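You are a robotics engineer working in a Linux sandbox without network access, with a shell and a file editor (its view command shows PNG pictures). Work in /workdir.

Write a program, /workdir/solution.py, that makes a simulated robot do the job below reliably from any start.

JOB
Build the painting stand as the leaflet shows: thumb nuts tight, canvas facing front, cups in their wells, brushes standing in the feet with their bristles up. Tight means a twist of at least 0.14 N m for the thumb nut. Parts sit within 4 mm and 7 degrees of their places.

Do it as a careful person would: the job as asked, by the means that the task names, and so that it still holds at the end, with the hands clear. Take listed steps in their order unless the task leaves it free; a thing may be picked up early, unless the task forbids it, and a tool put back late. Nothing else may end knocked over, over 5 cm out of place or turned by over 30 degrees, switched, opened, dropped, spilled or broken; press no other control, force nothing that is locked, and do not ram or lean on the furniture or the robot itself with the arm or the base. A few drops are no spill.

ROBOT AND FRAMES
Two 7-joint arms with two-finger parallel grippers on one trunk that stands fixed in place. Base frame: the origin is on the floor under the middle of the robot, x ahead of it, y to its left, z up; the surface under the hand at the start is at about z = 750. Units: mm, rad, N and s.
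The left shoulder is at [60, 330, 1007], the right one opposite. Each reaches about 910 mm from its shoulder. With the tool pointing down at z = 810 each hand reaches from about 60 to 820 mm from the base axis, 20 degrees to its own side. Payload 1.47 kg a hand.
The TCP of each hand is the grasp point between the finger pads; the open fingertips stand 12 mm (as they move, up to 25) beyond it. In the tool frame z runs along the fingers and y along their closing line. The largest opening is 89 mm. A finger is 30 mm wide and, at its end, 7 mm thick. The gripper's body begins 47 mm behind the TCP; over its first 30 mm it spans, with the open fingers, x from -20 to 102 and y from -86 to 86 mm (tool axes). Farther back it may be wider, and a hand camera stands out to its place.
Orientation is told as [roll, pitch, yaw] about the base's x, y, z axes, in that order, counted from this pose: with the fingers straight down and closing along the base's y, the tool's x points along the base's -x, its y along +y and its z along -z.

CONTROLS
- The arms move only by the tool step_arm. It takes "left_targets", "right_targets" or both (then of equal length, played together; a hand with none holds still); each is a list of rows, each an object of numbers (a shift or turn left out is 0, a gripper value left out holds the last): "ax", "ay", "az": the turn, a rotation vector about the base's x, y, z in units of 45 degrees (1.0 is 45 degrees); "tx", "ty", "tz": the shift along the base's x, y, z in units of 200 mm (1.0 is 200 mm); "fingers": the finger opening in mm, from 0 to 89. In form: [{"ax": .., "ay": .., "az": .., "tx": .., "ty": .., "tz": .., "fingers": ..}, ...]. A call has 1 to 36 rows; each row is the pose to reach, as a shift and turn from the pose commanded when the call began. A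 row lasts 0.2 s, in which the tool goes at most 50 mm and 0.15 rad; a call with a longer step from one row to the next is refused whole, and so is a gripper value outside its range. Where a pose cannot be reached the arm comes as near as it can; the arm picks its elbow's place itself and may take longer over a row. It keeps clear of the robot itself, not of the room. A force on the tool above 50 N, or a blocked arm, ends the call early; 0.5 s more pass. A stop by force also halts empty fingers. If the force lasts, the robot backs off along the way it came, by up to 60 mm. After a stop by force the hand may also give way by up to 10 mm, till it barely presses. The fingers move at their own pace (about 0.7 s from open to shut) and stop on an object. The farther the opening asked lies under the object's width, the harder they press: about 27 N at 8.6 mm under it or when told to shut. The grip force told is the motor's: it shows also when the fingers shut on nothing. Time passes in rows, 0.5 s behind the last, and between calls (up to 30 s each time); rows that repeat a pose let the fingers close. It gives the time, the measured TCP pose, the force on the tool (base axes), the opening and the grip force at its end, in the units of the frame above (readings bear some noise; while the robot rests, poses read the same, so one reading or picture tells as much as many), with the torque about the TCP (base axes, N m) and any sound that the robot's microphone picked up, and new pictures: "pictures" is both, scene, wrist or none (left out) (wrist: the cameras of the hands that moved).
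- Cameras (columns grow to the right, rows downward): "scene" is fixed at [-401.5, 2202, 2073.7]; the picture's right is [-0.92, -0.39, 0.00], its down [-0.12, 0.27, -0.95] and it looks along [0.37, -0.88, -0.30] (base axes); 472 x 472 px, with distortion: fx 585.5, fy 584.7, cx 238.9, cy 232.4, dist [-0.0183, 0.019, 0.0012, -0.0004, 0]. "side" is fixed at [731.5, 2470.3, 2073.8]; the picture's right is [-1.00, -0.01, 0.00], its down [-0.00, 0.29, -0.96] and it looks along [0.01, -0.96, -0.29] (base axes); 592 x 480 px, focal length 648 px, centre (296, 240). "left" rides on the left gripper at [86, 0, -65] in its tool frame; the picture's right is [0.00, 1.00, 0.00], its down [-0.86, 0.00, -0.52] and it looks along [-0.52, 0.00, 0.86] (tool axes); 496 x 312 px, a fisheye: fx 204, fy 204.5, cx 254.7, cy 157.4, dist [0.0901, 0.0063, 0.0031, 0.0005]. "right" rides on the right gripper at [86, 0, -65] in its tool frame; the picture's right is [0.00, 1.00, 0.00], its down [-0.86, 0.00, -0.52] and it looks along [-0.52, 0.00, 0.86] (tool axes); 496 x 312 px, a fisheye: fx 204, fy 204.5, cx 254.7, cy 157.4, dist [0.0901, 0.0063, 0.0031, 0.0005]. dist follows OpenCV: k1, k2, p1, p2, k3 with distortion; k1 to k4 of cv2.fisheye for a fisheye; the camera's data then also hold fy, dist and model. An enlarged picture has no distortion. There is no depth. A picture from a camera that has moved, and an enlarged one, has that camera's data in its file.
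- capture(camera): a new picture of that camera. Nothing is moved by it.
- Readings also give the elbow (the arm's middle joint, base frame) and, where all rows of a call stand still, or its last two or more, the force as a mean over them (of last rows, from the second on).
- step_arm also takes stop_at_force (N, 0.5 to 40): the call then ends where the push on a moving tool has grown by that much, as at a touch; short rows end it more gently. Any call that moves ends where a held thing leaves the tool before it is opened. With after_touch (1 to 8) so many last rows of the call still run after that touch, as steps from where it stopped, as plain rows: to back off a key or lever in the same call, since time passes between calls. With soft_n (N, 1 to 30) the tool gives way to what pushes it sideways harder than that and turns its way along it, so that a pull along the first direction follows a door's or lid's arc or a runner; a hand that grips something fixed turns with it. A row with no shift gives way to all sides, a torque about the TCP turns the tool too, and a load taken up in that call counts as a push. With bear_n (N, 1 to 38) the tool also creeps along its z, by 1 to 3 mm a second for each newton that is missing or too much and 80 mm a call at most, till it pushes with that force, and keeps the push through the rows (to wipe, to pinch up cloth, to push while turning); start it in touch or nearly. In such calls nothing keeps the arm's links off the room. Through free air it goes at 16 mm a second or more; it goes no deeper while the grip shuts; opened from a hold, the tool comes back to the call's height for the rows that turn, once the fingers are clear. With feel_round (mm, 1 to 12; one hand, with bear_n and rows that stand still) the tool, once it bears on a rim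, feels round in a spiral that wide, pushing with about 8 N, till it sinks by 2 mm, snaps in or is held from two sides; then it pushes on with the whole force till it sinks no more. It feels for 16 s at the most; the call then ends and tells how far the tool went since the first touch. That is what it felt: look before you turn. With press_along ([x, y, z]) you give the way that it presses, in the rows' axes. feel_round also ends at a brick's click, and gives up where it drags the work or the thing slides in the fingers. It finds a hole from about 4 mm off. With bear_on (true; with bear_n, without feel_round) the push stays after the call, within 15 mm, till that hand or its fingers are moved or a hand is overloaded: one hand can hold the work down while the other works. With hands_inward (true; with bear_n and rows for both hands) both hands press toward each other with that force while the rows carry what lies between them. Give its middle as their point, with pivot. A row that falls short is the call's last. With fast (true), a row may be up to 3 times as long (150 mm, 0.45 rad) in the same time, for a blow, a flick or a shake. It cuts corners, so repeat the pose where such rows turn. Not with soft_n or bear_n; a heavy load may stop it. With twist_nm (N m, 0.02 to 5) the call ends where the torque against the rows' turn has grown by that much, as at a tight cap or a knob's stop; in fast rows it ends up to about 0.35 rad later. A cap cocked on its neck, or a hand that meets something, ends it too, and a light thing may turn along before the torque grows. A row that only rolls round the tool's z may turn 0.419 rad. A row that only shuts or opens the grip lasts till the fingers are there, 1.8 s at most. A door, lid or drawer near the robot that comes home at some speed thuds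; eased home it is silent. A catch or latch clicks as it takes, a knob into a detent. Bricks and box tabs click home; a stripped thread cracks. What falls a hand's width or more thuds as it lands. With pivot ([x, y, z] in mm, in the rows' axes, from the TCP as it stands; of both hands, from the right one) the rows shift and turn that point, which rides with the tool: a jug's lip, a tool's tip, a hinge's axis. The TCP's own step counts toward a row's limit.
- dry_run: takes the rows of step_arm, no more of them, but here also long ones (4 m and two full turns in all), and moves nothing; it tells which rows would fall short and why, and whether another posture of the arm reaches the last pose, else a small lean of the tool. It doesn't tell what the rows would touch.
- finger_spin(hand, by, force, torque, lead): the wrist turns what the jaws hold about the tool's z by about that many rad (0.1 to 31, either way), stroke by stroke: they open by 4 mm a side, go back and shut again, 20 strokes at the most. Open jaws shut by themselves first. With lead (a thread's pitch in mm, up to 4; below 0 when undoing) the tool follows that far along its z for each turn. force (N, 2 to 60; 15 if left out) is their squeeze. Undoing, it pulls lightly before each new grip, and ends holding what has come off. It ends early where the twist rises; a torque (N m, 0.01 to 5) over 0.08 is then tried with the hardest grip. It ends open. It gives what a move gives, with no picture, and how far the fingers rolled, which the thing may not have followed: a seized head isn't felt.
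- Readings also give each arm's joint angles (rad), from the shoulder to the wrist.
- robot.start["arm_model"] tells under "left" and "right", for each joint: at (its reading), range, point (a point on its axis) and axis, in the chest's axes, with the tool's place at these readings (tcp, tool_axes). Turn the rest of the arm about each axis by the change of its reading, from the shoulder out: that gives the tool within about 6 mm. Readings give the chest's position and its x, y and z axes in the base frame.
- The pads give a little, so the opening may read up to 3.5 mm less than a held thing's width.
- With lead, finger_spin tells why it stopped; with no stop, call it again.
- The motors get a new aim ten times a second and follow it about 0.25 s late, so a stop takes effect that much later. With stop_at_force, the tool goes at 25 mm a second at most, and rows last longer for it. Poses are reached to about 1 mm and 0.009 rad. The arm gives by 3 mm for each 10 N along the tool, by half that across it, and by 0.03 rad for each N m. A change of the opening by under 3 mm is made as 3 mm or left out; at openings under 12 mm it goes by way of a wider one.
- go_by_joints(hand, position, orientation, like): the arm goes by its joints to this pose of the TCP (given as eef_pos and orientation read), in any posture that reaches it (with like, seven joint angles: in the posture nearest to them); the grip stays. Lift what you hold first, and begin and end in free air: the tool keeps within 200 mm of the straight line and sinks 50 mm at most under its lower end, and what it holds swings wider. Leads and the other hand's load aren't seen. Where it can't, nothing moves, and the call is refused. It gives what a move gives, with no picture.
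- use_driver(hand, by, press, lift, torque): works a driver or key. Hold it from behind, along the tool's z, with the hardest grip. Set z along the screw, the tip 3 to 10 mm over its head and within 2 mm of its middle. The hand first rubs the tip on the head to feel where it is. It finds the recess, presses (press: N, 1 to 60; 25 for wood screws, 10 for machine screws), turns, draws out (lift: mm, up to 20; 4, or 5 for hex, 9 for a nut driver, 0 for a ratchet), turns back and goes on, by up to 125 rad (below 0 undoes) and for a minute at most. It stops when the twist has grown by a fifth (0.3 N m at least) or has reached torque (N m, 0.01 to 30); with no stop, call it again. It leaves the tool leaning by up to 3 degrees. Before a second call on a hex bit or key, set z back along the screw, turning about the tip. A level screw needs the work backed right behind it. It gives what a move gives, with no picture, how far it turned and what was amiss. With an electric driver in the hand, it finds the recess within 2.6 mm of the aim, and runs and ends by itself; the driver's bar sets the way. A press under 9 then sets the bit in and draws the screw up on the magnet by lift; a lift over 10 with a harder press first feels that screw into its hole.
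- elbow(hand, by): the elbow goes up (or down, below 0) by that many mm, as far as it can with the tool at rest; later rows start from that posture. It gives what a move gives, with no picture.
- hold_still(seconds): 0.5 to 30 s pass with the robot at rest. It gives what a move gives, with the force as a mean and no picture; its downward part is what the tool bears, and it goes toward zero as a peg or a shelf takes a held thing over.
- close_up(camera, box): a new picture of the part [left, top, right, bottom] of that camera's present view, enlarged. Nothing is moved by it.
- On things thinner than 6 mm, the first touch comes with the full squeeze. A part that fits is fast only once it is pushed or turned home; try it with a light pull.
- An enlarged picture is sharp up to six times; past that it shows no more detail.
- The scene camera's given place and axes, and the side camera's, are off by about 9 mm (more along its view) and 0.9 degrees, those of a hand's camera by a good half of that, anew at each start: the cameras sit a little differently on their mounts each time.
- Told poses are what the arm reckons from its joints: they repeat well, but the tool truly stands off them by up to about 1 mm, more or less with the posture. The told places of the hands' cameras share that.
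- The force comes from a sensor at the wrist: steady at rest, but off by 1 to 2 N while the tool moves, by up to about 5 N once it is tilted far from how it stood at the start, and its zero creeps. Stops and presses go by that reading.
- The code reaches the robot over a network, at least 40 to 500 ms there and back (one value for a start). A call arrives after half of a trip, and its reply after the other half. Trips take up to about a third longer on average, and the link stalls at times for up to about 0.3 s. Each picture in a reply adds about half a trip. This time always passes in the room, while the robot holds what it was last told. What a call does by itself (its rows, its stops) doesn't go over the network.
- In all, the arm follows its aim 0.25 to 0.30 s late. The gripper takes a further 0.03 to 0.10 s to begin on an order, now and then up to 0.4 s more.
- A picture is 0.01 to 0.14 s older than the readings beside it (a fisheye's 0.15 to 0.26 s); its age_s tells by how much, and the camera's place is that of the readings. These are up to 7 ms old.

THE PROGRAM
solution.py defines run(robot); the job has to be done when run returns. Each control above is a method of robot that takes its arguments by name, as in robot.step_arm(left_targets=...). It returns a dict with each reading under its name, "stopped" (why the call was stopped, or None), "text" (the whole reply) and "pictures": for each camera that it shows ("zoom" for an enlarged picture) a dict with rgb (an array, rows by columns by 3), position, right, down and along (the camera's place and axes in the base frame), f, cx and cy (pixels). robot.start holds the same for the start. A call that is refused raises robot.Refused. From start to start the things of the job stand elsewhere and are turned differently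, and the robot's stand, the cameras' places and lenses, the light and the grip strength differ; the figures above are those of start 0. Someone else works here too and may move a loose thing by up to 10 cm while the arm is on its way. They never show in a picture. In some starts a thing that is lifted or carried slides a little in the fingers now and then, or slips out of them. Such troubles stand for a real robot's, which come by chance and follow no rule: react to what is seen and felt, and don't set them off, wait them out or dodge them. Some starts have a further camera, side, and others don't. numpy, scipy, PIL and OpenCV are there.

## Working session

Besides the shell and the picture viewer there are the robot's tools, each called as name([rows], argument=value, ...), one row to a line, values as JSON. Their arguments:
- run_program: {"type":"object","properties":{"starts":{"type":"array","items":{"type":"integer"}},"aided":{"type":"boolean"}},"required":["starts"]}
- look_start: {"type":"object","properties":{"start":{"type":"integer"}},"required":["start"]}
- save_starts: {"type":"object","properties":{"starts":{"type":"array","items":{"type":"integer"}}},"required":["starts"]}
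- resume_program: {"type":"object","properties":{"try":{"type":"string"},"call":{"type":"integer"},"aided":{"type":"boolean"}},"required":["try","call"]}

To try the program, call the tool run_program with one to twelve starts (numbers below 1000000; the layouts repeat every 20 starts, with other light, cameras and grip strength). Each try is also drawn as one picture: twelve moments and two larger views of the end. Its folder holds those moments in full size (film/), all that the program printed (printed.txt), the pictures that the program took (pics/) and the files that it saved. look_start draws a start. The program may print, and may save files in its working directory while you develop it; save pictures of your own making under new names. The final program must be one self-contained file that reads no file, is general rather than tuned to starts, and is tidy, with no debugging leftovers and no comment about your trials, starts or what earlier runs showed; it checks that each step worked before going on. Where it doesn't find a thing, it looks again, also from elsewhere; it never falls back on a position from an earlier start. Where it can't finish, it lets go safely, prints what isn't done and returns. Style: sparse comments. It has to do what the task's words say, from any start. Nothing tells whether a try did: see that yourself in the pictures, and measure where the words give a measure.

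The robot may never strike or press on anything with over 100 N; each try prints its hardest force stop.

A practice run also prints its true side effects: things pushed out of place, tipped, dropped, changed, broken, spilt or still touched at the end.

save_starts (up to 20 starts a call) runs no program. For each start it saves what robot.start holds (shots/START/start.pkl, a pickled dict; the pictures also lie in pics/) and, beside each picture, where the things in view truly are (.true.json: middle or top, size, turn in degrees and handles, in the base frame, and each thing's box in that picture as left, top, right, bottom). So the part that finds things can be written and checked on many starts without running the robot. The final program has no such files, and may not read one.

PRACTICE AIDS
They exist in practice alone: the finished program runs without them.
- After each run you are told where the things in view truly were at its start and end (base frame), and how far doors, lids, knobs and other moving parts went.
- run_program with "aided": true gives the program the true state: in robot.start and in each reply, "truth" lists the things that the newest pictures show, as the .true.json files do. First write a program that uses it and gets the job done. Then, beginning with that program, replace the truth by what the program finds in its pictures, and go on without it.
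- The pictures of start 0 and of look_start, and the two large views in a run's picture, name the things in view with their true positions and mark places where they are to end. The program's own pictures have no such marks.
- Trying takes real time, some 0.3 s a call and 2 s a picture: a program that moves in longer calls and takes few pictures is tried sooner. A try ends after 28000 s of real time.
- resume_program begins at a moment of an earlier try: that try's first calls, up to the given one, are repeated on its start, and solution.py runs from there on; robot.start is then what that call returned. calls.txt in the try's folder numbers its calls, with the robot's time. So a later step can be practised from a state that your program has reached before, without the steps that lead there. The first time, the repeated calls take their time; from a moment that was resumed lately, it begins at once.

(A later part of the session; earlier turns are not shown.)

```bash
cd /workdir; cat src/45_arm.py src/50_plan.py
```

```text
class Trouble(Exception):
    """A step did not work out; the message says how."""


class NoWay(Trouble):
    pass


class Arm:
    """One arm: its last readings, the pose that it was last told, and what it holds."""

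    def __init__(self, rig, name, start):
        self.rig, self.name = rig, name
        self.side = 1 if name == 'left' else -1
        self.chain = Chain(start['arm_model'][name], pose(start['chest position'], np.array(start['chest axes']).T))
        self.eye, self.lens = Eye(), start['pictures'][name]
        self.load = self.hold = self.station = None
        self.read(start)
        self.aim = self.T.copy()

    def read(self, reply):
        def get(key):
            return np.array(reply[f'{self.name}_{key}'], float)
        self.T = pose(get('eef_pos'), Rotation.from_euler('xyz', get('orientation')).as_matrix() @ TOOL_DOWN)
        self.q, self.width = get('joint angles'), float(get('width'))
        self.force, self.torque = get('wrist_force'), get('ft_torque')
        if self.load:
            self.load.T = self.T @ self.hold

    @property
    def other(self):
        return self.rig.arms[1 - self.rig.arms.index(self)]

    @property
    def boxes(self):
        return hand_boxes(self.width) + (self.load.kind.solid.at(self.hold) if self.load else Boxes())

    def ask(self, control, **arguments):
        robot = self.rig.robot
        try:
            return getattr(robot, control)(**arguments)
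        except robot.Refused as refusal:
            raise Trouble(f'{control} was refused: {refusal}') from None

    def call(self, control, **arguments):
        reply = self.ask(control, **arguments)
        for arm in self.rig.arms:
            arm.read(reply)
        self.station = None
        return reply

    def rows(self, poses, fingers=None, **options):
        """Plays the poses; gives why that was stopped, or None."""
        for first in range(0, len(poses), 36):
            rows = []
            for T in poses[first:first + 36]:
                twist = twist_between(self.aim, T)
                rows.append(dict(zip(('tx', 'ty', 'tz', 'ax', 'ay', 'az'),
                                     np.r_[twist[:3] / 200, twist[3:] / (45 * DEG)].tolist())))
                if fingers is not None:
                    rows[-1]['fingers'] = float(np.clip(fingers, 0, OPEN))
            reply = self.call('step_arm', **{f'{self.name}_targets': rows}, **options)
            if reply['stopped']:
                self.aim = self.T.copy()
                return reply['stopped']
            self.aim = raised(T, (self.T[2, 3] - T[2, 3]) * ('bear_n' in options))
        return None

    def move(self, T, step=30.0, **options):
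        return self.rows(between(self.aim, T, step), **options)

    def shift(self, T, **options):
        """A fine move to T that also makes up for much of the arm's present miss."""
        return self.move(nudged(T, np.repeat((0.5, 1), 3) * twist_between(self.T, self.aim)), **options)

    def grip(self, opening):
        self.rows([self.aim], fingers=opening)

    def rest(self, seconds=0.5):
        self.call('hold_still', seconds=seconds)

    def swing(self, q):
        T = self.chain.forward(q)[0][0]
        angles = Rotation.from_matrix(T[:3, :3] @ TOOL_DOWN).as_euler('xyz')
        try:
            reply = self.call('go_by_joints', hand=self.name, position=T[:3, 3].tolist(), orientation=angles.tolist(),
                              like=q.tolist())
        except Trouble:
            if np.abs(q - self.q).max() > 0.35:
                return self.swing((q + self.q) / 2) or self.swing(q)
            return self.move(T, 20)
        self.aim = self.T.copy() if reply['stopped'] else T
        return reply['stopped']

    def view(self, picture):
        if self.station is None:
            self.station = Station(self.eye, camera_pose(picture), blind_boxes(self.width).at(self.T))
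        return View(picture, self.station)

    def whole_view(self):
        self.rest()
        return self.view(self.ask('capture', camera=self.name)['pictures'][self.name])

    def zoom(self, middle, half):
        size = np.array(self.lens['rgb'].shape[1::-1])
        half = np.clip(half, size[0] / 12, size[1] / 2)
        middle = np.clip(middle, half, size - half)
        box = np.r_[middle - half, middle + half].round().astype(int).tolist()
        return self.view(self.ask('close_up', camera=self.name, box=box)['pictures']['zoom'])

    def close_ups(self, *groups):
        """A close-up of each group of points that is in view."""
        if self.station is None:
            self.rest()
        whole, views = View(self.lens, Station(self.eye, self.T @ CAMERA, Boxes())), []
        for points in groups:
            uv = whole.project(points)
            uv = uv[whole.inside(uv, -20)]
            if len(uv):
                views.append(self.zoom((uv.min(0) + uv.max(0)) / 2, np.ptp(uv, axis=0).max() / 2 + 4))
        return views


# ---------------------------------------------------------------- planning

LIFT, HOVER, GAPE = 40.0, 20.0, 10.0


class Part:
    """A part where it was last seen. It is sure if no other way of lying suits the pictures."""

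    def __init__(self, kind, T):
        self.kind, self.T, self.lift = kind, T, LIFT
        self.built = self.flat = self.sure = self.inspected = False
        self.failed, self.home, self.hosts = [], None, []

    def found_at(self, body):
        self.T, self.flat = body.T, body.flat
        self.sure = body.score > SURE and body.lead > 0.05 * body.count

    @property
    def boxes(self):
        return self.kind.solid.at(self.T)

    @property
    def place(self):
        return self.T[:3, 3]


class Room:
    """All that one arm has to keep clear of. The other arm counts at the given postures."""

    def __init__(self, arm, without=(), postures=None):
        self.arm, other = arm, arm.other
        self.things = Boxes.join([arm.rig.fixed, arm.rig.props]
                                 + [p.boxes for p in arm.rig.parts if p not in without and p is not arm.load])
        self.boxes, self.balls, self.radii = self.things, np.zeros((0, 3)), np.zeros(0)
        postures = [other.q] if postures is None else postures
        if len(postures):
            poses, balls = other.chain.spheres(np.array(postures))
            self.boxes += placed(other.boxes, poses)
            self.balls, self.radii = balls.reshape(-1, 3), np.tile(Chain.RADII, len(poses))

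    def links(self, q):
        """How far the links stay from it all, per posture."""
        balls = self.arm.chain.spheres(q)[1][:, 4:]
        radii = Chain.RADII[4:]
        gap = (self.boxes.distance(balls.reshape(-1, 3)).min(1).reshape(len(balls), -1) - radii).min(1)
        mutual = norm(balls[:, :, None] - self.balls) - radii[:, None] - self.radii
        return np.minimum(gap, mutual.min((1, 2), initial=99) - 10)

    def gaps(self, q, body):
        """How far the links, and the boxes that ride on the tool, stay from it all and from the arm itself."""
        poses, balls = self.arm.chain.spheres(q)
        local = (balls[:, :11] - poses[:, None, :3, 3]) @ poses[:, :3, :3]
        own = body.distance(local.reshape(-1, 3)).min(1).reshape(len(q), -1) - Chain.RADII[:11] + 10
        gap = np.minimum(np.minimum(self.links(q) - 5, own.min(1)), gaps_at(body, poses, self.boxes).min(1))
        if len(self.balls):
            local = (self.balls - poses[:, None, :3, 3]) @ poses[:, :3, :3]
            theirs = body.distance(local.reshape(-1, 3)).min(1).reshape(len(q), -1) - self.radii - 8
            gap = np.minimum(gap, theirs.min(1))
        return gap


def route(arm, goal, room, margin):
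    """Postures that lead to the goal by straight moves of the joints, or None. Away from its ends it keeps the margin."""
    chain, body = arm.chain, arm.boxes
    ends = np.array([arm.q, goal])
    ends_at = chain.forward(ends)[0]
    end_gaps = room.gaps(ends, body)
    reach = norm(body.corners()).max()
    low = np.minimum(ends_at[:, :2, 3].min(0) - 30, arm.rig.middle[:2] - (150, 450))
    high = np.maximum(ends_at[:, :2, 3].max(0) + 30, arm.rig.middle[:2] + (150, 450))

    def clear(q):
        poses = chain.forward(q)[0]
        off = norm(poses[:, None, :3, 3] - ends_at[:, :3, 3])
        need = np.minimum((np.minimum(end_gaps - 1, 0.7 * end_gaps) + 0.15 * off).min(1), margin)
        over_table = ((poses[:, :2, 3] > low) & (poses[:, :2, 3] < high)).all(1)
        return (room.gaps(q, body) > need) & (over_table | (arm.load is None))

    def passable(a, b):
        poses, balls = chain.spheres(np.linspace(a, b, 7))
        length = max(norm(np.diff(balls, axis=0)).sum(0).max(), norm(np.diff(poses[:, :3, 3], axis=0)).sum()
                     + reach * sum(norm(twist_between(A, B)[3:]) for A, B in zip(poses, poses[1:])))
        q = np.linspace(a, b, int(length / 14) + 3)[1:-1]
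        return all(clear(part).all() for part in (q[2::5], q) if len(part))

    nodes, known = ends, {}
    random = np.random.default_rng(0)
    for scatter in (0, 0.15, 0.35, 0.7, None):
        cost = np.abs((nodes[:, None] - nodes) * (1, 1, 1, 1, 0.7, 0.7, 0.5)).max(2) + 0.25 * norm(nodes[:, None] - nodes) + 0.6
        for _ in range(250):
            for (i, j), good in known.items():
                if not good:
                    cost[i, j] = cost[j, i] = 0
            before = dijkstra(cost, indices=1, return_predecessors=True)[1]
            if before[0] < 0:
                break
            path = [0]
            while path[-1] != 1:
                path.append(before[path[-1]])
            for edge in zip(path, path[1:]):
                if edge not in known:
                    known[edge] = passable(*nodes[list(edge)])
                if not known[edge]:
                    break
            else:
                return list(nodes[path[1:]])
        if scatter is None:
            return None
        q = np.r_[np.repeat(np.linspace(arm.q, goal, 5), 8, 0), np.repeat(ends, 12, 0)]
        q += scatter * random.normal(size=q.shape) * np.repeat((1, 0.3), (40, 24))[:, None]
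        poses = chain.forward(q)[0]
        poses[:40, :3, 3] += np.tile([(0, 0, 40), (0, 0, 90), (0, 0, 160), (-30, 0, 240), (-70, 0, 40), (-90, 0, 140),
                                      (-30, 110 * arm.side, 60), (-60, 200 * arm.side, 150)], (5, 1))
        poses[40:, :3, 3] += random.normal(size=(24, 3)) * 35 + 30 * (Z - poses[40:, :3, 2])
        q = np.clip(chain.solve(poses, q, 8)[0], chain.low + 0.1, chain.high - 0.1)
        nodes = np.r_[nodes, q[clear(q)]]


def travel(arm, goal):
    room = Room(arm)
    path = route(arm, goal, room, 20) or route(arm, goal, room, 8)
    if path is None:
        raise NoWay(f'the {arm.name} arm finds no free way')
    for q in path:
        pieces = int(np.abs((q - arm.q) * (1, 1, 1, 1, 0.7, 0.7, 0.35)).max() / 1.0) + 1
        for stop in np.linspace(arm.q, q, pieces + 1)[1:]:
            if arm.swing(stop):
                raise Trouble(f'the {arm.name} arm was stopped on its way')


def reachable(arm, poses, room, near):
    """For each pose the postures that keep the links clear, with their costs."""
    q, cost = arm.chain.postures(poses, near)
    found = np.isfinite(cost)
    if found.any():
        gap = room.links(q[found])
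        cost[found] += np.where(gap > 12, np.maximum(40 - gap, 0) / 30, np.inf)
    return q, cost


def strides(q, near):
    return np.abs(q - near) @ (0.25, 0.25, 0.2, 0.2, 0.15, 0.15, 0.06)


def sphere_of_eyes(elevations, distances, step=22.5):
    return np.array([d * np.array([np.cos(e) * np.cos(a), np.cos(e) * np.sin(a), np.sin(e)])
                     for d in distances for e in np.array(elevations) * DEG for a in np.arange(0, 360, step) * DEG])


def vantages(arm, spot, eyes, costs, room, sights=None):
    """Postures, best first, that put the camera at one of the eyes and show the spot."""
    order = np.argsort(costs)[:70]
    poses, total = [], []
    for k in order[np.isfinite(costs[order])]:
        along = unit(spot - eyes[k])
        right = unit(cross(Z, along))
        for roll in (0, 35, -35, 80, -80, 180):
            for dip in (0, -22):
                camera = np.c_[right, cross(along, right), along] @ turn(roll * DEG * Z) @ turn(dip * DEG * X)
                poses.append(pose(eyes[k], camera) @ inv(CAMERA))
                total.append(costs[k] + 0.002 * abs(roll) + 0.005 * abs(dip))
    if not poses:
        return
    poses, total = np.array(poses), np.array(total)
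    total += 0.6 * angle(poses[:, :3, 2], -Z) ** 2
    body = hand_boxes(OPEN)
    found = []
    for batch in np.array_split(np.argsort(total), len(total) // 40 + 1):
        batch = batch[gaps_at(body, poses[batch], room.boxes).min(1) > 18]
        if sights is not None:
            batch = [k for k in batch if blind_boxes(OPEN).at(poses[k]).hides(sights, apply(poses[k], CAMERA[:3, 3])).mean() < 0.3]
        if len(batch):
            q, cost = reachable(arm, poses[batch], room, arm.q)
            cost += strides(q, arm.q)
            best = cost.argmin(1)
            q, cost = q[np.arange(len(q)), best], 0.5 * cost.min(1) + total[batch]
            found += [(c, p) for c, p, gap in zip(cost, q, room.gaps(q, body)) if np.isfinite(c) and gap > 12]
        if len(found) >= 16:
            yield from (p for _, p in sorted(found, key=lambda f: f[0]))
            found = []
    yield from (p for _, p in sorted(found, key=lambda f: f[0]))


def in_sight(part, spots, radius, eyes, blind):
    """Per eye, how much of the part's edges near the spots is in view."""
    amounts = []
    for eye in eyes:
        P, _, out, weight, kind = part.kind.seen_from(apply(inv(part.T), eye), 600)
        P = apply(part.T, P + 0.3 * out)
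        near = norm(P[:, None] - spots).min(1) < radius
        amounts.append((weight * np.where(kind == 1, 0.3, 1))[near][~blind.hides(P[near], eye)].sum())
    return np.array(amounts)


def grid_on(faces, axis, spacing, most):
    """Points in the middle plane of a pinch."""
    points = []
    for centre, half in zip(faces.centre, faces.half):
        counts = [1 if k == axis else int(min(2 * h / spacing, most)) // 2 * 2 + 1 for k, h in enumerate(half)]
        points += [centre + half * p for p in itertools.product(*[(2 * np.arange(n) + 1) / n - 1 for n in counts])]
    return np.array(points)


@functools.cache
def grasps_of(kind):
    """Tool poses in the part's frame, with widths, middles of the touch, and costs."""
    found = []
    for axis, faces in kind.pinches:
        across, u, v = np.roll(np.eye(3), -axis, 0)
        width = 2 * faces.half[0, axis]
        patch, sites = grid_on(faces, axis, 1.5, 70), grid_on(faces, axis, 10, 24)
        patch = patch[::len(patch) // 1200 * 2 + 1]
        if len(sites) > 45:
            sites = grid_on(faces, axis, 18, 8)
        for t in np.arange(0, 360, 7.5 if len(sites) < 10 else 15) * DEG:
            along = np.cos(t) * u + np.sin(t) * v
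            tips = (sites[:, None] + np.array([-6, -3, 0, 1.5, 2.7, 6, 10, 14])[:, None] * along).reshape(-1, 3)
            depth, aside = (tips @ along)[:, None] - patch @ along, (tips @ cross(across, along))[:, None] - patch @ cross(across, along)
            touch = (depth > 0) & (depth < 30) & (np.abs(aside) < 15)
            count = touch.sum(1) + 1e-9
            middle = touch @ patch / count[:, None]
            lever = np.sqrt(np.maximum(touch @ norm(patch) ** 2 / count - norm(middle) ** 2, 0.01))
            bite, lopsided = (touch * depth).sum(1) / count, np.abs((touch * aside).sum(1)) / count
            cost = 4 / lever + 3 / (bite + 0.01) + (lopsided / 11) ** 2
            good = (count > 2) & (bite > 1.3)
            for k in np.nonzero(good & (cost < cost[good].min(initial=9) + 2))[0]:
                found += [(pose(tips[k] - tip_of(width) * along, np.c_[cross(s * across, along), s * across, along]),
                           width, middle[k], cost[k] + 0.5 * kind.weight * norm(middle[k]) / lever[k]) for s in (1, -1)]
    poses, widths, middles, costs = (np.array(c) for c in zip(*found))
    free = gaps_at(PALM, poses, kind.solid, 8).min(1) > 5
    for width in np.unique(widths):
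        free[widths == width] &= gaps_at(finger_boxes(width + 6)[:4], poses[widths == width], kind.solid, 3).min(1) > 1.7
    return poses[free], widths[free], middles[free], costs[free]


def hand_costs(poses, widths, boxes):
    """What it costs to have the open hand this close to the boxes; endless where it would touch."""
    costs = np.zeros(len(poses))
    for width in np.unique(widths):
        which = np.nonzero(widths == width)[0]
        body = hand_boxes(width, GAPE)
        for some, least, fine in ((slice(0, 2), 1.2, 4.0), (slice(2, 4), 1.5, 5.0), (slice(4, None), 4.0, 14.0)):
            which = which[np.isfinite(costs[which])]
            gap = gaps_at(body[some], poses[which], boxes, fine).min(1, initial=fine)
            costs[which] += np.where(gap > least, ((fine - gap) / (fine - least)) ** 2, np.inf)
    return costs


class Plan:
    """How one arm takes a part and brings it to a goal that it nears from above by the stroke."""

    def __init__(self, arm, part, start, grasp, width, goal, stroke):
        self.arm, self.part, self.start, self.grasp = arm, part, start, grasp
        self.width, self.goal, self.stroke = width, goal, stroke
        self.pick = self.pick_way = self.put = self.put_way = self.cost = None

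    @property
    def shut(self):
        return max(self.width - 9, 0)

    def can_pick(self, room):
        at = self.start @ self.grasp
        self.pick_way = self.way_out(room, self.start, self.part.lift)
        if self.pick_way is not None:
            self.pick = posture_for(room, [pose(self.pick_way) @ at, at, raised(at, self.part.lift)], self.arm.q)
        return self.pick is not None

    def can_put(self, room, near):
        at = self.goal @ self.grasp
        self.put, self.put_way = None, self.way_out(room, self.goal, self.stroke + HOVER)
        if self.put_way is not None:
            hover = pose(self.goal[:3, :3] @ self.part.kind.aside) @ raised(at, self.stroke + HOVER)
            self.put = posture_for(room, [hover, raised(at, self.stroke), at, pose(self.put_way) @ at], near)
        return self.put is not None

    def way_out(self, room, T, rise):
        """A shift that takes the open hand clear of the part at T, if the hand can also rise with it from there."""
        at = T @ self.grasp
        sweep = np.array([at] + between(at, raised(at, rise), 15))
        if not np.isfinite(hand_costs(sweep, np.full(len(sweep), self.width), room.things)).all():
            return None
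        back = -at[:3, 2]
        shifts = [45 * unit(w) for w in (back, back + Z, Z, back * (1, 1, 0) + 0.3 * Z, back * (1, 1, 0) + 1e-3 * Z)]
        poses = np.array([pose(s * shift) @ at for shift in shifts for s in (0.2, 0.45, 0.7, 1)])
        gaps = gaps_at(hand_boxes(self.width + GAPE), poses, room.things + self.part.kind.solid.at(T), 10)
        gaps = gaps.min(1).reshape(len(shifts), -1)
        good = np.nonzero((gaps.min(1) > 1.0) & (gaps[:, -1] > 5))[0]
        return shifts[good[np.argmax(gaps[good, -1] - 0.3 * good)]] if len(good) else None


def best_plan(rig, part, goal, stroke=0.0, spots=np.zeros((1, 3))):
    """The best plan to bring the part to the goal, which is a seat if it has a stroke; or None."""
    kind = part.kind
    grasps, widths, middles, base = grasps_of(kind)
    turns = np.array(kind.turns)
    rooms = [Room(arm, [part], []) for arm in rig.arms]
    things = rooms[0].things
    ends = [part.T @ turns, goal @ turns]
    costs = []
    for frames in ends:
        tilt = np.arccos(np.clip(-frames[:, 2, :3] @ grasps[:, :3, 2].T, -1, 1))
        roll = np.abs(frames[:, 2, :3] @ grasps[:, :3, 1].T)
        costs.append(np.where((tilt < 91 * DEG) & (roll < 0.75), 0.7 * tilt ** 2 + 4 * roll ** 2, np.inf))
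    if stroke:
        held = turns[:, None] @ grasps
        ways = (spots.mean(0) - (held @ CAMERA)[..., :3, 3])[..., None, :] @ (held @ CAMERA)[..., :3, :3]
        unseen = np.abs(np.arctan2(ways[..., 0, 1], ways[..., 0, 2])) > 38 * DEG
        costs[1] += kind.fancy(held, middles @ turns[:, :3, :3].transpose(0, 2, 1)) + 1.5 * unseen
    tilt_bound = base + costs[0].min(0) + costs[1].min(0)
    for frames, cost, lifts in zip(ends, costs, ((0,), np.linspace(0, stroke, int(stroke / 45) + 2))):
        for lift in lifts:
            hopeful = base + costs[0].min(0) + costs[1].min(0) < min(tilt_bound.min() + 12, 99)
            i, g = np.nonzero(np.isfinite(cost) & hopeful)
            near = things[things.distance(frames[:, :3, 3]).min(0) < 330]
            cost[i, g] += hand_costs(raised(frames[i] @ grasps[g], lift), widths[g], near) * (0.3 if lift else 1)
            cost[:, ~hopeful] = np.inf
    bound = base + costs[0].min(0) + costs[1].min(0)
    options = []
    for arm, room in zip(rig.arms, rooms):
        totals = []
        for frames, cost in zip(ends, costs):
            i, g = np.nonzero(np.isfinite(cost + bound))
            total = np.full(cost.shape, np.inf)
            if len(i):
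                order = np.argsort(cost[i, g] + bound[g])
                i, g = i[order], g[order]
                poses = frames[i] @ grasps[g]
                keys = np.c_[poses[:, :3, 1:3].reshape(-1, 6) / 0.3, poses[:, :3, 3] / 90].round()
                _, first, group = np.unique(keys, axis=0, return_index=True, return_inverse=True)
                ease = np.full(len(first), np.inf)
                tried = np.argsort(first)[:110]
                ease[tried] = reachable(arm, poses[first[tried]], room, arm.q)[1].min(1)
                total[i, g] = cost[i, g] + 0.6 * ease[group.ravel()]
                if stroke and frames is ends[1]:
                    total[i, g] += 2 * np.maximum(arm.side * poses[:, 1, 2] + 0.3, 0)
                for who, T in part.failed:
                    total[i, g] += 1.5 * (who is arm) * ((poses[:, :3, :3] * T[:3, :3]).sum((1, 2)) > 2.8)
            totals.append(total)
        for _ in range(3):
            i, j = totals[0].argmin(0), totals[1].argmin(0)
            total = base + totals[0].min(0) + totals[1].min(0)
            options += [(total[g], room, g, i[g], j[g]) for g in np.argsort(total)[:60] if np.isfinite(total[g])]
            totals[1][j, np.arange(len(j))] = np.inf
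    for cost, room, g, i, j in sorted(options, key=lambda o: o[0])[:120]:
        plan = Plan(room.arm, part, ends[0][i] @ inv(turns[j]), turns[j] @ grasps[g], widths[g], goal, stroke)
        if plan.can_pick(room) and plan.can_put(room, plan.pick):
            plan.cost = cost
            return plan
    return None


def posture_for(room, poses, near):
    """The best posture at the first pose from which rows can follow all the others."""
    arm = room.arm
    q, cost = reachable(arm, poses[0][None], room, near)
    q, cost = q[np.isfinite(cost)], cost[np.isfinite(cost)]
    if not len(q):
        return None
    path, good = arm.chain.follow([T for A, B in zip(poses, poses[1:]) for T in between(A, B)], q)
    good &= room.links(path.reshape(-1, 7)).reshape(len(q), -1).min(1) > 8
    cost = cost + strides(q, near) + 0.5 * arm.chain.strain(path).max(1)
    return q[np.where(good, cost, np.inf).argmin()] if good.any() else None
```

```bash
cd /workdir; cat src/60_look.py src/70_act.py
```

```text
# ---------------------------------------------------------------- looking

class Rig:
    """The robot and what it knows of the room."""

    def __init__(self, robot):
        self.robot = robot
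        self.arms = [Arm(self, name, robot.start) for name in HANDS]
        self.parts, self.beam, self.props = [], None, Boxes()
        self.fixed = self.hiding = self.middle = None

    def furnish(self, clutter=0.0):
        """Sets out the board, the jig and the leaflet's easel around the beam, and unknown things up to that height."""
        self.middle = self.beam.place.copy()
        easel = Boxes.spans(((0, 60), (-235, 335), (0, 320))).at(pose((158, 0, -BOARD), turn(27 * DEG * Y)))
        around = Boxes.spans(((-BOARD_X, BOARD_X), (-BOARD_Y, BOARD_Y), (-30, -TOUCH)), ((-31, 31), (-47, 47), (-5, 12)),
                             ((-25, 25), (-127, 127), (-5, 12)), ((160, 380), (-235, 335), (-30, 0)),
                             ((230, 380), (-235, 335), (-30, 110)), ((-2000, 2000), (-2000, 2000), (-500, clutter - BOARD - TOUCH)))
        trunk = Boxes.spans(((-80, 60), (-70, 70), (700, 1560)), *[((-10, 130), (y - 70, y + 70), (700, 1000)) for y in (-330, 330)])
        level = pose(self.middle, turn(turn_of(self.beam.T)[2] * Z))
        self.fixed = (around + easel).at(level) + trunk
        self.hiding = Boxes.spans(*[span for s in (-1, 1) for span in (((s * 25, s * 30), (-45, 45), (-5, 11)),
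                                                                       ((-24, 24), (s * 121, s * 126), (-5, 11)))],
                                  ((1 - BOARD_X, BOARD_X - 1), (1 - BOARD_Y, BOARD_Y - 1), (-30, -1.5)),
                                  ((-2000, 2000), (-2000, 2000), (-500, -1.5 - BOARD))).at(level)

    def ground(self, spot):
        """The height of the board or the table there."""
        x, y = apply(inv(self.beam.T), np.r_[spot[:2], self.middle[2]])[:2]
        return self.middle[2] - (0 if abs(x) < BOARD_X and abs(y) < BOARD_Y else BOARD)

    def blind(self, *parts):
        """What can hide these parts."""
        return Boxes.join([self.hiding] + [p.kind.opaque.at(p.T) for p in self.parts if p not in parts])


TABLE, BOARD, BOARD_X, BOARD_Y = 750.0, 12.0, 134.0, 440.0
CLUTTER, TOUCH, LEVEL = 112.0, 0.8, 1e-5


def open_up(arm):
    """Opens the empty hand as far as there is room, which clears its camera's view."""
    boxes = Room(arm).boxes
    for opening in () if arm.load else (OPEN, 60.0, 40.0):
        if opening > arm.width + 8 and hand_boxes(opening).at(arm.T).gap(boxes) > 5:
            arm.grip(opening)


def park(arm):
    spot = np.array([300, 400 * arm.side, arm.rig.middle[2] + 330])
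    if norm(arm.T[:3, 3] - spot) < 30:
        return
    poses = np.array([pose(spot, turn(t * DEG * Z) @ TOOL_DOWN) for t in (0, 60, -60, 120, -120)])
    q, cost = reachable(arm, poses, Room(arm), arm.q)
    travel(arm, q.reshape(-1, 7)[(cost + 2 * strides(q, arm.q)).argmin()])
    open_up(arm)


def visit(arm, postures):
    """Goes to the first of the postures that a way leads to; tells whether there was one."""
    for q in itertools.islice(postures, 3):
        try:
            travel(arm, q)
            return True
        except NoWay:
            pass
    return False


def camera_axes(azimuth, elevation, roll=0, dip=0):
    """Of a camera that looks from that side and height (degrees), rolled and dipped."""
    a, e = azimuth * DEG, elevation * DEG
    along = -np.array([np.cos(e) * np.cos(a), np.cos(e) * np.sin(a), np.sin(e)])
    right = unit(cross(Z, along))
    return np.c_[right, cross(along, right), along] @ turn(roll * DEG * Z) @ turn(dip * DEG * X), along


def look_from(arm, cameras):
    """Puts the camera at one of these poses, by choice an early one; tells whether it could."""
    room = Room(arm)
    q, cost = reachable(arm, np.array(cameras) @ inv(CAMERA), room, arm.q)
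    q, cost = q.reshape(-1, 7), (cost + strides(q, arm.q) + np.arange(len(q))[:, None]).ravel()
    cost[room.gaps(q, arm.boxes) < 30] = np.inf
    return visit(arm, (q[k] for k in np.argsort(cost) if np.isfinite(cost[k])))


def find_beam(rig):
    """Finds the base beam; gives the arm that saw it best."""
    for spot in (None, (330, 200), (450, 130), (250, 300)):
        found = []
        for arm in rig.arms:
            if spot:
                arm.move(raised(arm.aim, max(TABLE + 380 - arm.aim[2, 3], 0)))
                arm.move(pose((spot[0], spot[1] * arm.side, TABLE + 380), TOOL_DOWN))
            view = arm.whole_view()
            for _, T in Chart([view], TABLE + BOARD + 14, (250, -400), (850, 400)).suggest(KIT['beam'], Z, lambda _: TABLE + BOARD, 4):
                T = T @ spin(np.pi * Z) if T[0, 0] < 0 else T
                beam, *ledges = [settled(KIT[name], T @ F, [view], Boxes(), 9, None, (12, 12, 2, 0.01, 0.01, 0.1)) for name, F in
                                 (('beam', np.eye(4)), ('ledge', pose(7 * Z)), ('ledge', pose(7 * Z, turn(np.pi * Z))))]
                if beam.score > max(0.7, *(ledge.score for ledge in ledges)):
                    found.append((beam.worth, pose(np.r_[beam.T[:2, 3], TABLE + BOARD], turn(turn_of(beam.T)[2] * Z)), arm))
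        dev.log('beam', [(round(float(w)), T[:3, 3].round().tolist(), a.name) for w, T, a in found])
        if found:
            _, T, arm = max(found, key=lambda f: f[0])
            rig.beam = Part(KIT['beam'], T)
            rig.beam.built = True
            rig.parts.append(rig.beam)
            rig.furnish(CLUTTER)
            return arm
    raise Trouble('the base beam is not in sight')


def calibrate(arm):
    """Finds how the camera sits on its mount and how it tints, from views of the beam from many sides."""
    rig = arm.rig
    beam, views = rig.beam, []
    halves = [Boxes.spans(((-24, 24), y, (0, BEAM_TOP))).corners() for y in ((-120, 0), (0, 120))]
    park(arm.other)
    for azimuth, *others in ((180, 85, 0, -20), (180, 35, 0, 0), (110, 40, 0, 0), (90, 88, 0, -20), (180, 70, 180, 0)):
        axes, along = camera_axes(arm.side * azimuth, *others)
        if look_from(arm, [pose(apply(beam.T, BEAM_TOP * Z) - far * along, axes) for far in (210, 250, 290)]):
            views += arm.close_ups(*[apply(beam.T, half) for half in halves])
            body = Body(beam.kind, beam.T, (8, 8, 1, LEVEL, LEVEL, 0.02))
            fit([body], views, rig.blind(beam), 12 if len(views) < 7 else 5, mounts=True)
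            beam.T = body.T
            dev.log('calibrate', arm.name, twist_between(np.eye(4), arm.eye.mount) * dev.K, beam.place, body.score)
    top = apply(beam.T, [(x, y, BEAM_TOP) for x in (-17, -12, 12, 17) for y in range(-80, 81, 10)])
    rgb = np.concatenate([view.sample(uv[view.inside(uv)][None])[0] for view in views
                          for uv in [view.project(top)] if view.inside(uv).any()] + [np.zeros((0, 3))])
    if (rgb[:, 0] < 240).sum() > 20:
        arm.eye.tint = np.median(chroma(rgb[rgb[:, 0] < 240], PAINTS['beech']), 1)
    body = Body(beam.kind, raised(beam.T, TABLE + BOARD - beam.place[2]), (8, 8, 0.5, LEVEL, LEVEL, 0.02))
    traces = fit([body], views, rig.blind(beam), 1.5, (0.4, 0.001), True)
    dev.draw('calibrate', traces, views)
    dev.log('calibrated', arm.name, twist_between(np.eye(4), arm.eye.mount) * dev.K, body.T[:3, 3], turn_of(body.T) * 1e3, body.score, arm.eye.tint)
    if len(views) < 6 or body.score < 0.6:
        raise Trouble(f'the {arm.name} camera could not be lined up on the base beam')
    beam.T = beam.home = body.T
    rig.furnish(CLUTTER)


def overlook(arm, spot):
    """Views of the table around the spot from straight above; none if the arm can't get there."""
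    above = np.r_[spot[:2], arm.rig.middle[2]]
    cameras = [pose(above + shift, camera_axes(180 + yaw * arm.side, 89, 0, -18)[0])
               for shift in ((-20, 0, 430), (-60, 0, 400), (-120, 40 * arm.side, 380)) for yaw in (0, 25)]
    if not look_from(arm, cameras):
        return []
    arm.rest()
    return [arm.zoom(np.array([arm.lens['cx'] + column, row]), 60) for column in (-112, 0, 112) for row in (60, 172)]


def around(spot, radius):
    return spot + radius * np.r_[np.eye(3), -np.eye(3)]


def nearest_first(rig, spot):
    return sorted(rig.arms, key=lambda arm: norm(arm.chain.point[0] - spot))


def search(rig, kinds, spots):
    """Looks from above at one spot after another till parts of all these kinds are found; gives the kinds still missing."""
    kinds, sights = list(kinds), []
    for group in spots:
        for spot in group:
            for arm in nearest_first(rig, spot):
                park(arm.other)
                sights.append(overlook(arm, spot))
                if sights[-1]:
                    break
        dev.keep('survey', (rig, sights))
        for body in recognise(kinds, sights, rig):
            part = Part(body.shape, body.T)
            part.found_at(body)
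            rig.parts.append(part)
            kinds.remove(part.kind)
            dev.log('found', part.kind.name, part.place, body.T[2, :3], body.score, body.lead / body.count, part.flat, part.sure)
            if body.flat and apply(body.T, part.kind.solid.corners())[:, 2].min() > rig.middle[2] + part.kind.perch - 3:
                rig.props += part.kind.props_at(part.T)
        if not kinds:
            break
    return kinds


def whole_table(rig):
    return [[rig.middle + (x, y, 0) for x, y in group] for group in (
        ((0, 130), (0, 390), (0, -130), (0, -390)), ((170, -220), (170, -430)), ((170, 430), (-110, 250), (-110, -250)))]


def close_looks(rig, part, count=2):
    """Close-ups of a part from sides that show its outline and its holes."""
    spot, views, ways = part.place.copy(), [], []
    eyes = spot + sphere_of_eyes((35, 55, 80), (150 + 0.6 * norm(part.kind.high),))
    rims = apply(part.T, part.kind.table[part.kind.table[:, 13] > 0, :3])
    cost = np.zeros(len(eyes))
    for spots, radius in ((spot[None], 999), (rims, 1.5)) if len(rims) else ((spot[None], 999),):
        seen = in_sight(part, spots, radius, eyes, rig.blind(part))
        cost -= np.log((seen + 1) / (seen.max() + 1))
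    if part.kind.name == 'canvas':
        cost += 2 * unit(eyes - spot) @ part.T[:3, 0]
    for arm in nearest_first(rig, spot):
        if len(ways) < count:
            park(arm.other)
        while len(ways) < count:
            sameness = sum(4 * np.maximum(unit(eyes - spot) @ way - 0.6, 0) for way in ways)
            if not visit(arm, vantages(arm, spot, eyes, cost + sameness, Room(arm), part.boxes.corners())):
                break
            views += arm.close_ups(np.r_[part.boxes.corners(), around(spot, 35)])
            ways.append(unit(apply(arm.T, CAMERA[:3, 3]) - spot))
    return views


def inspect(rig, part):
    """Takes a close look at how a loose part lies; tells whether it is there."""
    views, blind = close_looks(rig, part), rig.blind(part)
    body = best_pose(part.kind, part.T, views, blind, (0.8, 0.003), True)
    body = grounded(body, views, blind, (0.8, 0.003), rig.ground)
    dev.draw('inspect', body.traces, views)
    dev.log('inspect', part.kind.name, twist_between(part.T, body.T) * dev.K, body.score, body.lead / (body.count + 1), body.flat)
    if body.score > LIKELY:
        part.found_at(body)
        part.sure = part.inspected = True
    return body.score > LIKELY


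# ---------------------------------------------------------------- handling

SWAY = 1.5, 0.005
LEAN, GIVE = 3.0, 0.18


class Lost(Trouble):
    """A part is not where it was thought to be."""

    def __init__(self, part, how):
        super().__init__(f'the {part.kind.name} {how}')
        self.part = part


def check_grip(plan):
    arm = plan.arm
    if arm.width < plan.shut + 2:
        arm.load = None
        raise Lost(plan.part, 'is not between the fingers')


def take(plan):
    """Looks at the part once more from just before it, grips it and lifts it."""
    arm, part, rig = plan.arm, plan.part, plan.arm.rig
    park(arm.other)
    travel(arm, plan.pick)
    open_up(arm)
    touch = apply(plan.start @ plan.grasp, tip_of(plan.width) * Z)
    views = arm.close_ups(np.r_[part.boxes.corners(), around(touch, 30)], around(touch, 22))
    sigma = (3, 3, 0.2, 0.001, 0.001, 0.03) if part.flat else (3, 3, 2, 0.03, 0.03, 0.03)
    body = Body(part.kind, plan.start, sigma, shaded=True)
    body.traces = fit([body], views, rig.blind(part) + part.kind.props_at(plan.start), 5)
    dev.draw('take', body.traces, views)
    dev.keep('take', (plan, views))
    dev.log('take', part.kind.name, twist_between(plan.start, body.T) * dev.K, body.score)
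    if body.score < (0.35 if part.inspected else 0.6):
        part.sure = False
        raise Lost(part, 'is not where it was') if part.inspected or body.score < 0.3 else Trouble(f'the {part.kind.name} lies askew')
    part.T = plan.start = body.T
    at = part.T @ plan.grasp
    if hand_boxes(plan.width, GAPE).at(at).gap(Room(arm, [part]).things) < -0.7:
        raise Trouble(f'there is no room to grip the {part.kind.name} there')
    arm.rows([pose(plan.pick_way) @ at] * 2, fingers=plan.width + GAPE)
    arm.move(pose(0.4 * plan.pick_way) @ at, 12)
    stopped = arm.move(at, stop_at_force=7)
    dev.log('down', stopped and stopped[:20], twist_between(at, arm.T) * dev.K, arm.force)
    part.sure = part.inspected = False
    if norm(arm.T[:3, 3] - at[:3, 3]) > 2.5:
        arm.move(pose(plan.pick_way) @ at)
        raise Trouble(f'the fingers met something on their way to the {part.kind.name}')
    arm.grip(plan.shut)
    dev.log('gripped', arm.width, arm.force, arm.torque)
    if not plan.shut + 2 < arm.width < plan.width + 2.5:
        arm.grip(max(arm.width, plan.width) + GAPE)
        arm.move(pose(plan.pick_way) @ at)
        raise Trouble(f'the fingers did not close on the {part.kind.name} as they should')
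    arm.load, arm.hold = part, inv(arm.T) @ part.T
    arm.hold[1, 3] = inv(plan.grasp)[1, 3]
    stopped = arm.move(raised(arm.aim, part.lift), 15)
    part.flat = False
    dev.log('lifted', stopped, arm.width, arm.force, arm.torque)
    check_grip(plan)


def watch(arm, hosts, spots, postures):
    """Brings the other hand's camera to where it shows the spots best; tells whether it could."""
    rig, other = arm.rig, arm.other
    spot = spots.mean(0)
    eyes = spot + sphere_of_eyes((15, 30, 48), np.array([160, 230]) + 0.3 * norm(spots - spot).max())
    room = Room(other, postures=postures)
    eyes = eyes[room.boxes.distance(eyes).min(1) > 35]
    hand = hand_boxes(arm.width).at(arm.T)
    cost = norm(eyes - spot) / 150 + 0.001 * norm(eyes - other.chain.point[0])
    for group in ([arm.load], hosts):
        seen = sum(in_sight(p, spots, 30, eyes, rig.blind(p) + hand) for p in group)
        cost -= 1.5 * np.log((seen + 1) / (seen.max() + 1))
    own = unit(spot - apply(arm.T, CAMERA[:3, 3]))
    ways = unit(spot - eyes)
    cost += 2 * (ways @ own) ** 2 + 1.5 * (unit(ways[:, :2]) @ own[:2]) ** 2
    return visit(other, vantages(other, spot, eyes, cost, room, spots))


def both_views(arm, groups, watched):
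    views = arm.close_ups(*groups)
    if arm.station:
        arm.station.firm = True
    if watched:
        views += arm.other.close_ups(*groups)
        if arm.other.station:
            arm.other.station.firm = False
            arm.other.station.blind = blind_boxes(arm.other.width).at(arm.other.T) + hand_boxes(arm.width).at(arm.T)
    return views


def fit_with(rig, spots, shape, T, sigma, axes, views, blind, reach, firmly):
    """Fits a part together with the built parts near the spots, each of which is tied to those that it sits on.
    If firmly, the part stays at T till the rest has settled. Gives its body, and theirs by part."""
    parts = [p for p in rig.parts if p.built and p.boxes.distance(spots).min() < 70]
    for part in parts:
        parts += [host for host in part.hosts if host not in parts]
    stand = {p: Body(p.kind, p.T, p.kind.play, shaded=True) for p in parts}
    for part, body in stand.items():
        body.ties = [(stand[host], inv(host.home) @ part.home) for host in part.hosts] or [(None, part.home)]
    blind = rig.blind(*blind, *parts)
    if firmly:
        fit([Body(shape, T, 0.004 * np.array(sigma), axes, True), *stand.values()], views, blind, reach, SWAY)
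    body = Body(shape, T, sigma, axes, True)
    body.traces = fit([body, *stand.values()], views, blind, 1.3 if firmly else reach, SWAY)
    body.worth += 0.02 * firmly * body.count
    return body, stand


def shift_stand(rig, stand):
    """Takes these built parts to be where they were seen, and the others to sit as they should."""
    for part in sorted((p for p in rig.parts if p.built), key=lambda p: bool(p.hosts)):
        move = rig.beam.T @ inv(rig.beam.home) if part.hosts else np.eye(4)
        part.T = stand[part].T if part in stand else move @ part.home


def measure(arm, spots, watched, reach):
    """Finds how the held part sits in the fingers and where the stand is near the spots; tells whether it saw the part."""
    rig, part = arm.rig, arm.load
    groups = [around(spot, 22) for spot in spots] + [np.r_[part.boxes.corners(), around(spots.mean(0), 60)]]
    views = both_views(arm, groups, watched)
    dev.keep('measure', (arm, spots, views, reach))
    shape = part.kind.scaled((arm.width / 16, 1, 1)) if part.kind.name == 'canvas' else part.kind
    play = (1, 0.2, 1, 0.002, 0.02, 0.002), arm.T[:3, :3]
    fits = [fit_with(rig, spots, shape, part.T, *play, views, [part], reach, True)]
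    if fits[0][0].score < 0.88:
        fits.append(fit_with(rig, spots, shape, part.T, *play, views, [part], max(reach, 4), False))
    plain = max((held for held, _ in fits), key=lambda b: b.worth)
    if plain.score < 0.72:
        pads = arm.T @ pose((tip_of(arm.width) - 10) * Z)
        slides = ([pose((x, 0, z)) for x in (0, -7, 7) for z in (0, -7, 7)] + [spin(t * X) for t in (-0.1, 0.1)]
                  + [spin(t * Y) for t in (-0.4, -0.2, -0.08, 0.08, 0.2, 0.4)])
        rivals = [Body(shape, pads @ slide @ inv(pads) @ part.T, *play, True) for slide in slides]
        for rival in rivals:
            fit([rival], views, rig.blind(part), 6)
        best = max(rivals, key=lambda b: (b.count > 0.6 * plain.count, b.worth))
        rival, stand = fit_with(rig, spots, shape, best.T, *play, views, [part], 3, False)
        rival.worth -= 0.04 * rival.count + 8
        if rival.count > 0.6 * plain.count and rival.score > 0.5:
            fits.append((rival, stand))
    held, stand = max(fits, key=lambda f: f[0].worth)
    dev.draw('measure', held.traces, views, len(groups))
    dev.log('measure', [round(float(f[0].score), 2) for f in fits], *[f'{p.kind.name} {(twist_between(p.T, b.T) * dev.K).round(1)} {b.score:.2f}' for p, b in [(part, held), *stand.items()]], (views[-1].station.sway * dev.K).round(1) if watched else '')
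    shift_stand(rig, stand)
    if held.score > 0.4:
        part.T, arm.hold = held.T, inv(arm.T) @ held.T
    return held.score > 0.4


def sink(arm, depth, marks, force):
    """Lowers the tool by the depth or till it meets something, slowly near the marks where it may."""
    steps = [0.0]
    while steps[-1] < depth:
        free = min((mark - 3.5 - steps[-1] for mark in marks if mark + 3.5 > steps[-1]), default=0)
        steps.append(min(steps[-1] + np.clip(free, 0.8, 10), depth))
    arm.rest()
    return arm.rows([raised(arm.aim, -step) for step in steps[1:]], stop_at_force=force)


def feel(arm, radius, twist, zero):
    """Leans lightly on the held part and leads it round a slow spiral, twisting it a little, till it sinks.
    zero is the force that is read in free air."""
    start, centre, top, t, path = arm.aim, arm.load.place.copy(), arm.T[2, 3], 0.0, []
    while (r := 0.5 + 0.14 * t) < radius:
        move = pose(centre + (r * np.cos(t), r * np.sin(t), 0), turn(twist * np.sin(0.8 * len(path)) * Z))
        path.append(move @ pose(-centre) @ start)
        t += 0.42 / r
    for piece in [path[k:k + 4] for k in range(0, len(path), 4)] + [between(path[-1], start, 0.5)]:
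        arm.rows([raised(T, arm.aim[2, 3] - T[2, 3]) for T in piece], bear_n=max(LEAN + zero[2], 1), press_along=[0, 0, -1])
        dev.log('   feel', arm.T[:3, 3] - start[:3, 3], arm.force - zero)
        if arm.T[2, 3] < top - 2.5:
            break
    arm.rest()
    arm.move(pose(GIVE * (arm.force - zero)) @ arm.aim)


def let_go(plan):
    arm = plan.arm
    if arm.width < plan.width + GAPE - 3:
        arm.grip(plan.width + GAPE)
    arm.load = None
    arm.move(pose(plan.put_way) @ arm.aim, 12)
    open_up(arm)


def free_spots(rig, part, T):
    """Poses like T at which the part would rest on a clear piece of the board, the handiest first."""
    others = Boxes.join([rig.props] + [p.boxes for p in rig.parts if p is not part])
    flat = laid_flat(part.kind, T, rig.middle[2])
    poses = np.array([pose(np.r_[rig.middle[:2] + (x, y) - flat[:2, 3], 0]) @ flat
                      for x in range(-100, 101, 20) for y in range(-380, 381, 20)])
    corners = placed(part.kind.solid, poses).corners().reshape(len(poses), -1, 3)[..., :2] - rig.middle[:2]
    gaps = gaps_at(part.kind.solid, poses, others, 60).min(1)
    cost = norm(poses[:, :2, 3] - (450, 0)) / 6 - gaps
    cost[(gaps < 14) | (np.abs(corners) > (118, 405)).any((1, 2))] = np.inf
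    while np.isfinite(cost).any():
        best = poses[cost.argmin()]
        cost[norm(poses[:, :2, 3] - best[:2, 3]) < 50] = np.inf
        yield best


def set_down(plan):
    """Puts the held part on the board at the plan's goal."""
    arm, part, rig = plan.arm, plan.part, plan.arm.rig
    travel(arm, plan.put)
    check_grip(plan)
    measure(arm, part.place[None], False, 5)
    arm.move(raised(plan.goal, 6) @ inv(arm.hold))
    sink(arm, 9, [6], 3)
    let_go(plan)
    views = arm.close_ups(np.r_[part.boxes.corners(), around(part.place, 30)])
    body = settled(part.kind, laid_flat(part.kind, part.T, rig.middle[2]), views, rig.blind(part), 5, None, FLAT)
    dev.draw('set_down', body.traces, views)
    dev.log('set down', twist_between(plan.goal, body.T) * dev.K, body.score)
    part.T, part.flat, part.sure = body.T, True, body.score > 0.6


def put_aside(plan):
    """Takes the held part away from the stand and lays it on the board as it lay before."""
    arm, part, rig = plan.arm, plan.part, plan.arm.rig
    check_grip(plan)
    if plan.stroke and norm(part.place[:2] - plan.goal[:2, 3]) < 30:
        arm.move(raised(arm.aim, max(plan.goal[2, 3] + plan.stroke + HOVER - part.place[2], 0)), 8)
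    park(arm.other)
    room = Room(arm, [part], [])
    for drop, yaw in itertools.product((0, 6, 14), (0, 90, -90, 180)):
        for goal in itertools.islice(free_spots(rig, part, spin(yaw * DEG * Z) @ plan.start), 8):
            aside = Plan(arm, part, plan.start, inv(arm.hold), plan.width, raised(goal, drop), 0.0)
            if aside.can_put(room, arm.q):
                return set_down(aside)
    raise Trouble(f'there is no place to put the {part.kind.name} down')


def unload(plan):
    """Lowers the held part right where it is till it touches, and lets go."""
    arm = plan.arm
    sink(arm, 400, [500], 4)
    plan.put_way, plan.part.sure = 45 * unit(Z - arm.T[:3, 2]), False
    let_go(plan)


@functools.cache
def turns_needed(kind):
    """Per axis that can be up while the part stands, how many turns about the fingers' line bring it upright."""
    axes, size = np.r_[np.eye(3), -np.eye(3)], kind.high - kind.low
    lines = np.array([S[:3, axis] for S in kind.turns for axis, _ in kind.pinches])
    steps = {k: 0 for k in range(6) if any(S[2, :3] @ axes[k] > 0.99 for S in kind.turns)}
    for step in (1, 2):
        for a, b in itertools.product(list(steps), range(6)):
            if axes[a] @ axes[b] == 0 and np.abs(lines @ cross(axes[a], axes[b])).max() > 0.99:
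                steps.setdefault(b, step)
    return [(step, axes[k]) for k, step in steps.items() if np.delete(size, k % 3).min() > 0.1 * size[k % 3]]


def detour(rig, part, goal, stroke):
    """A plan to set the part down where and how it can be taken anew for its seat, or None."""
    lying = part.T
    for _, up in turns_needed(part.kind):
        if up @ lying[2, :3] < -0.5:
            continue
        top = lying[:3, :3] @ up
        T = spin(unit(cross(top, Z)) * angle(top, Z)) @ lying
        way = part.kind.way(T)
        spots = [free_spots(rig, part, spin((yaw * DEG - np.arctan2(way[1], way[0])) * Z) @ T)
                 for yaw in ((0,) if part.kind.round and abs(up[2]) else (90, 0, 270, 180, 45, 135))]
        for stop in itertools.islice(filter(lambda s: s is not None, itertools.chain(*itertools.zip_longest(*spots))), 12):
            part.T = stop
            onward = best_plan(rig, part, goal, stroke)
            part.T = lying
            plan = onward and best_plan(rig, part, stop)
            if plan:
                return plan
    return None
```

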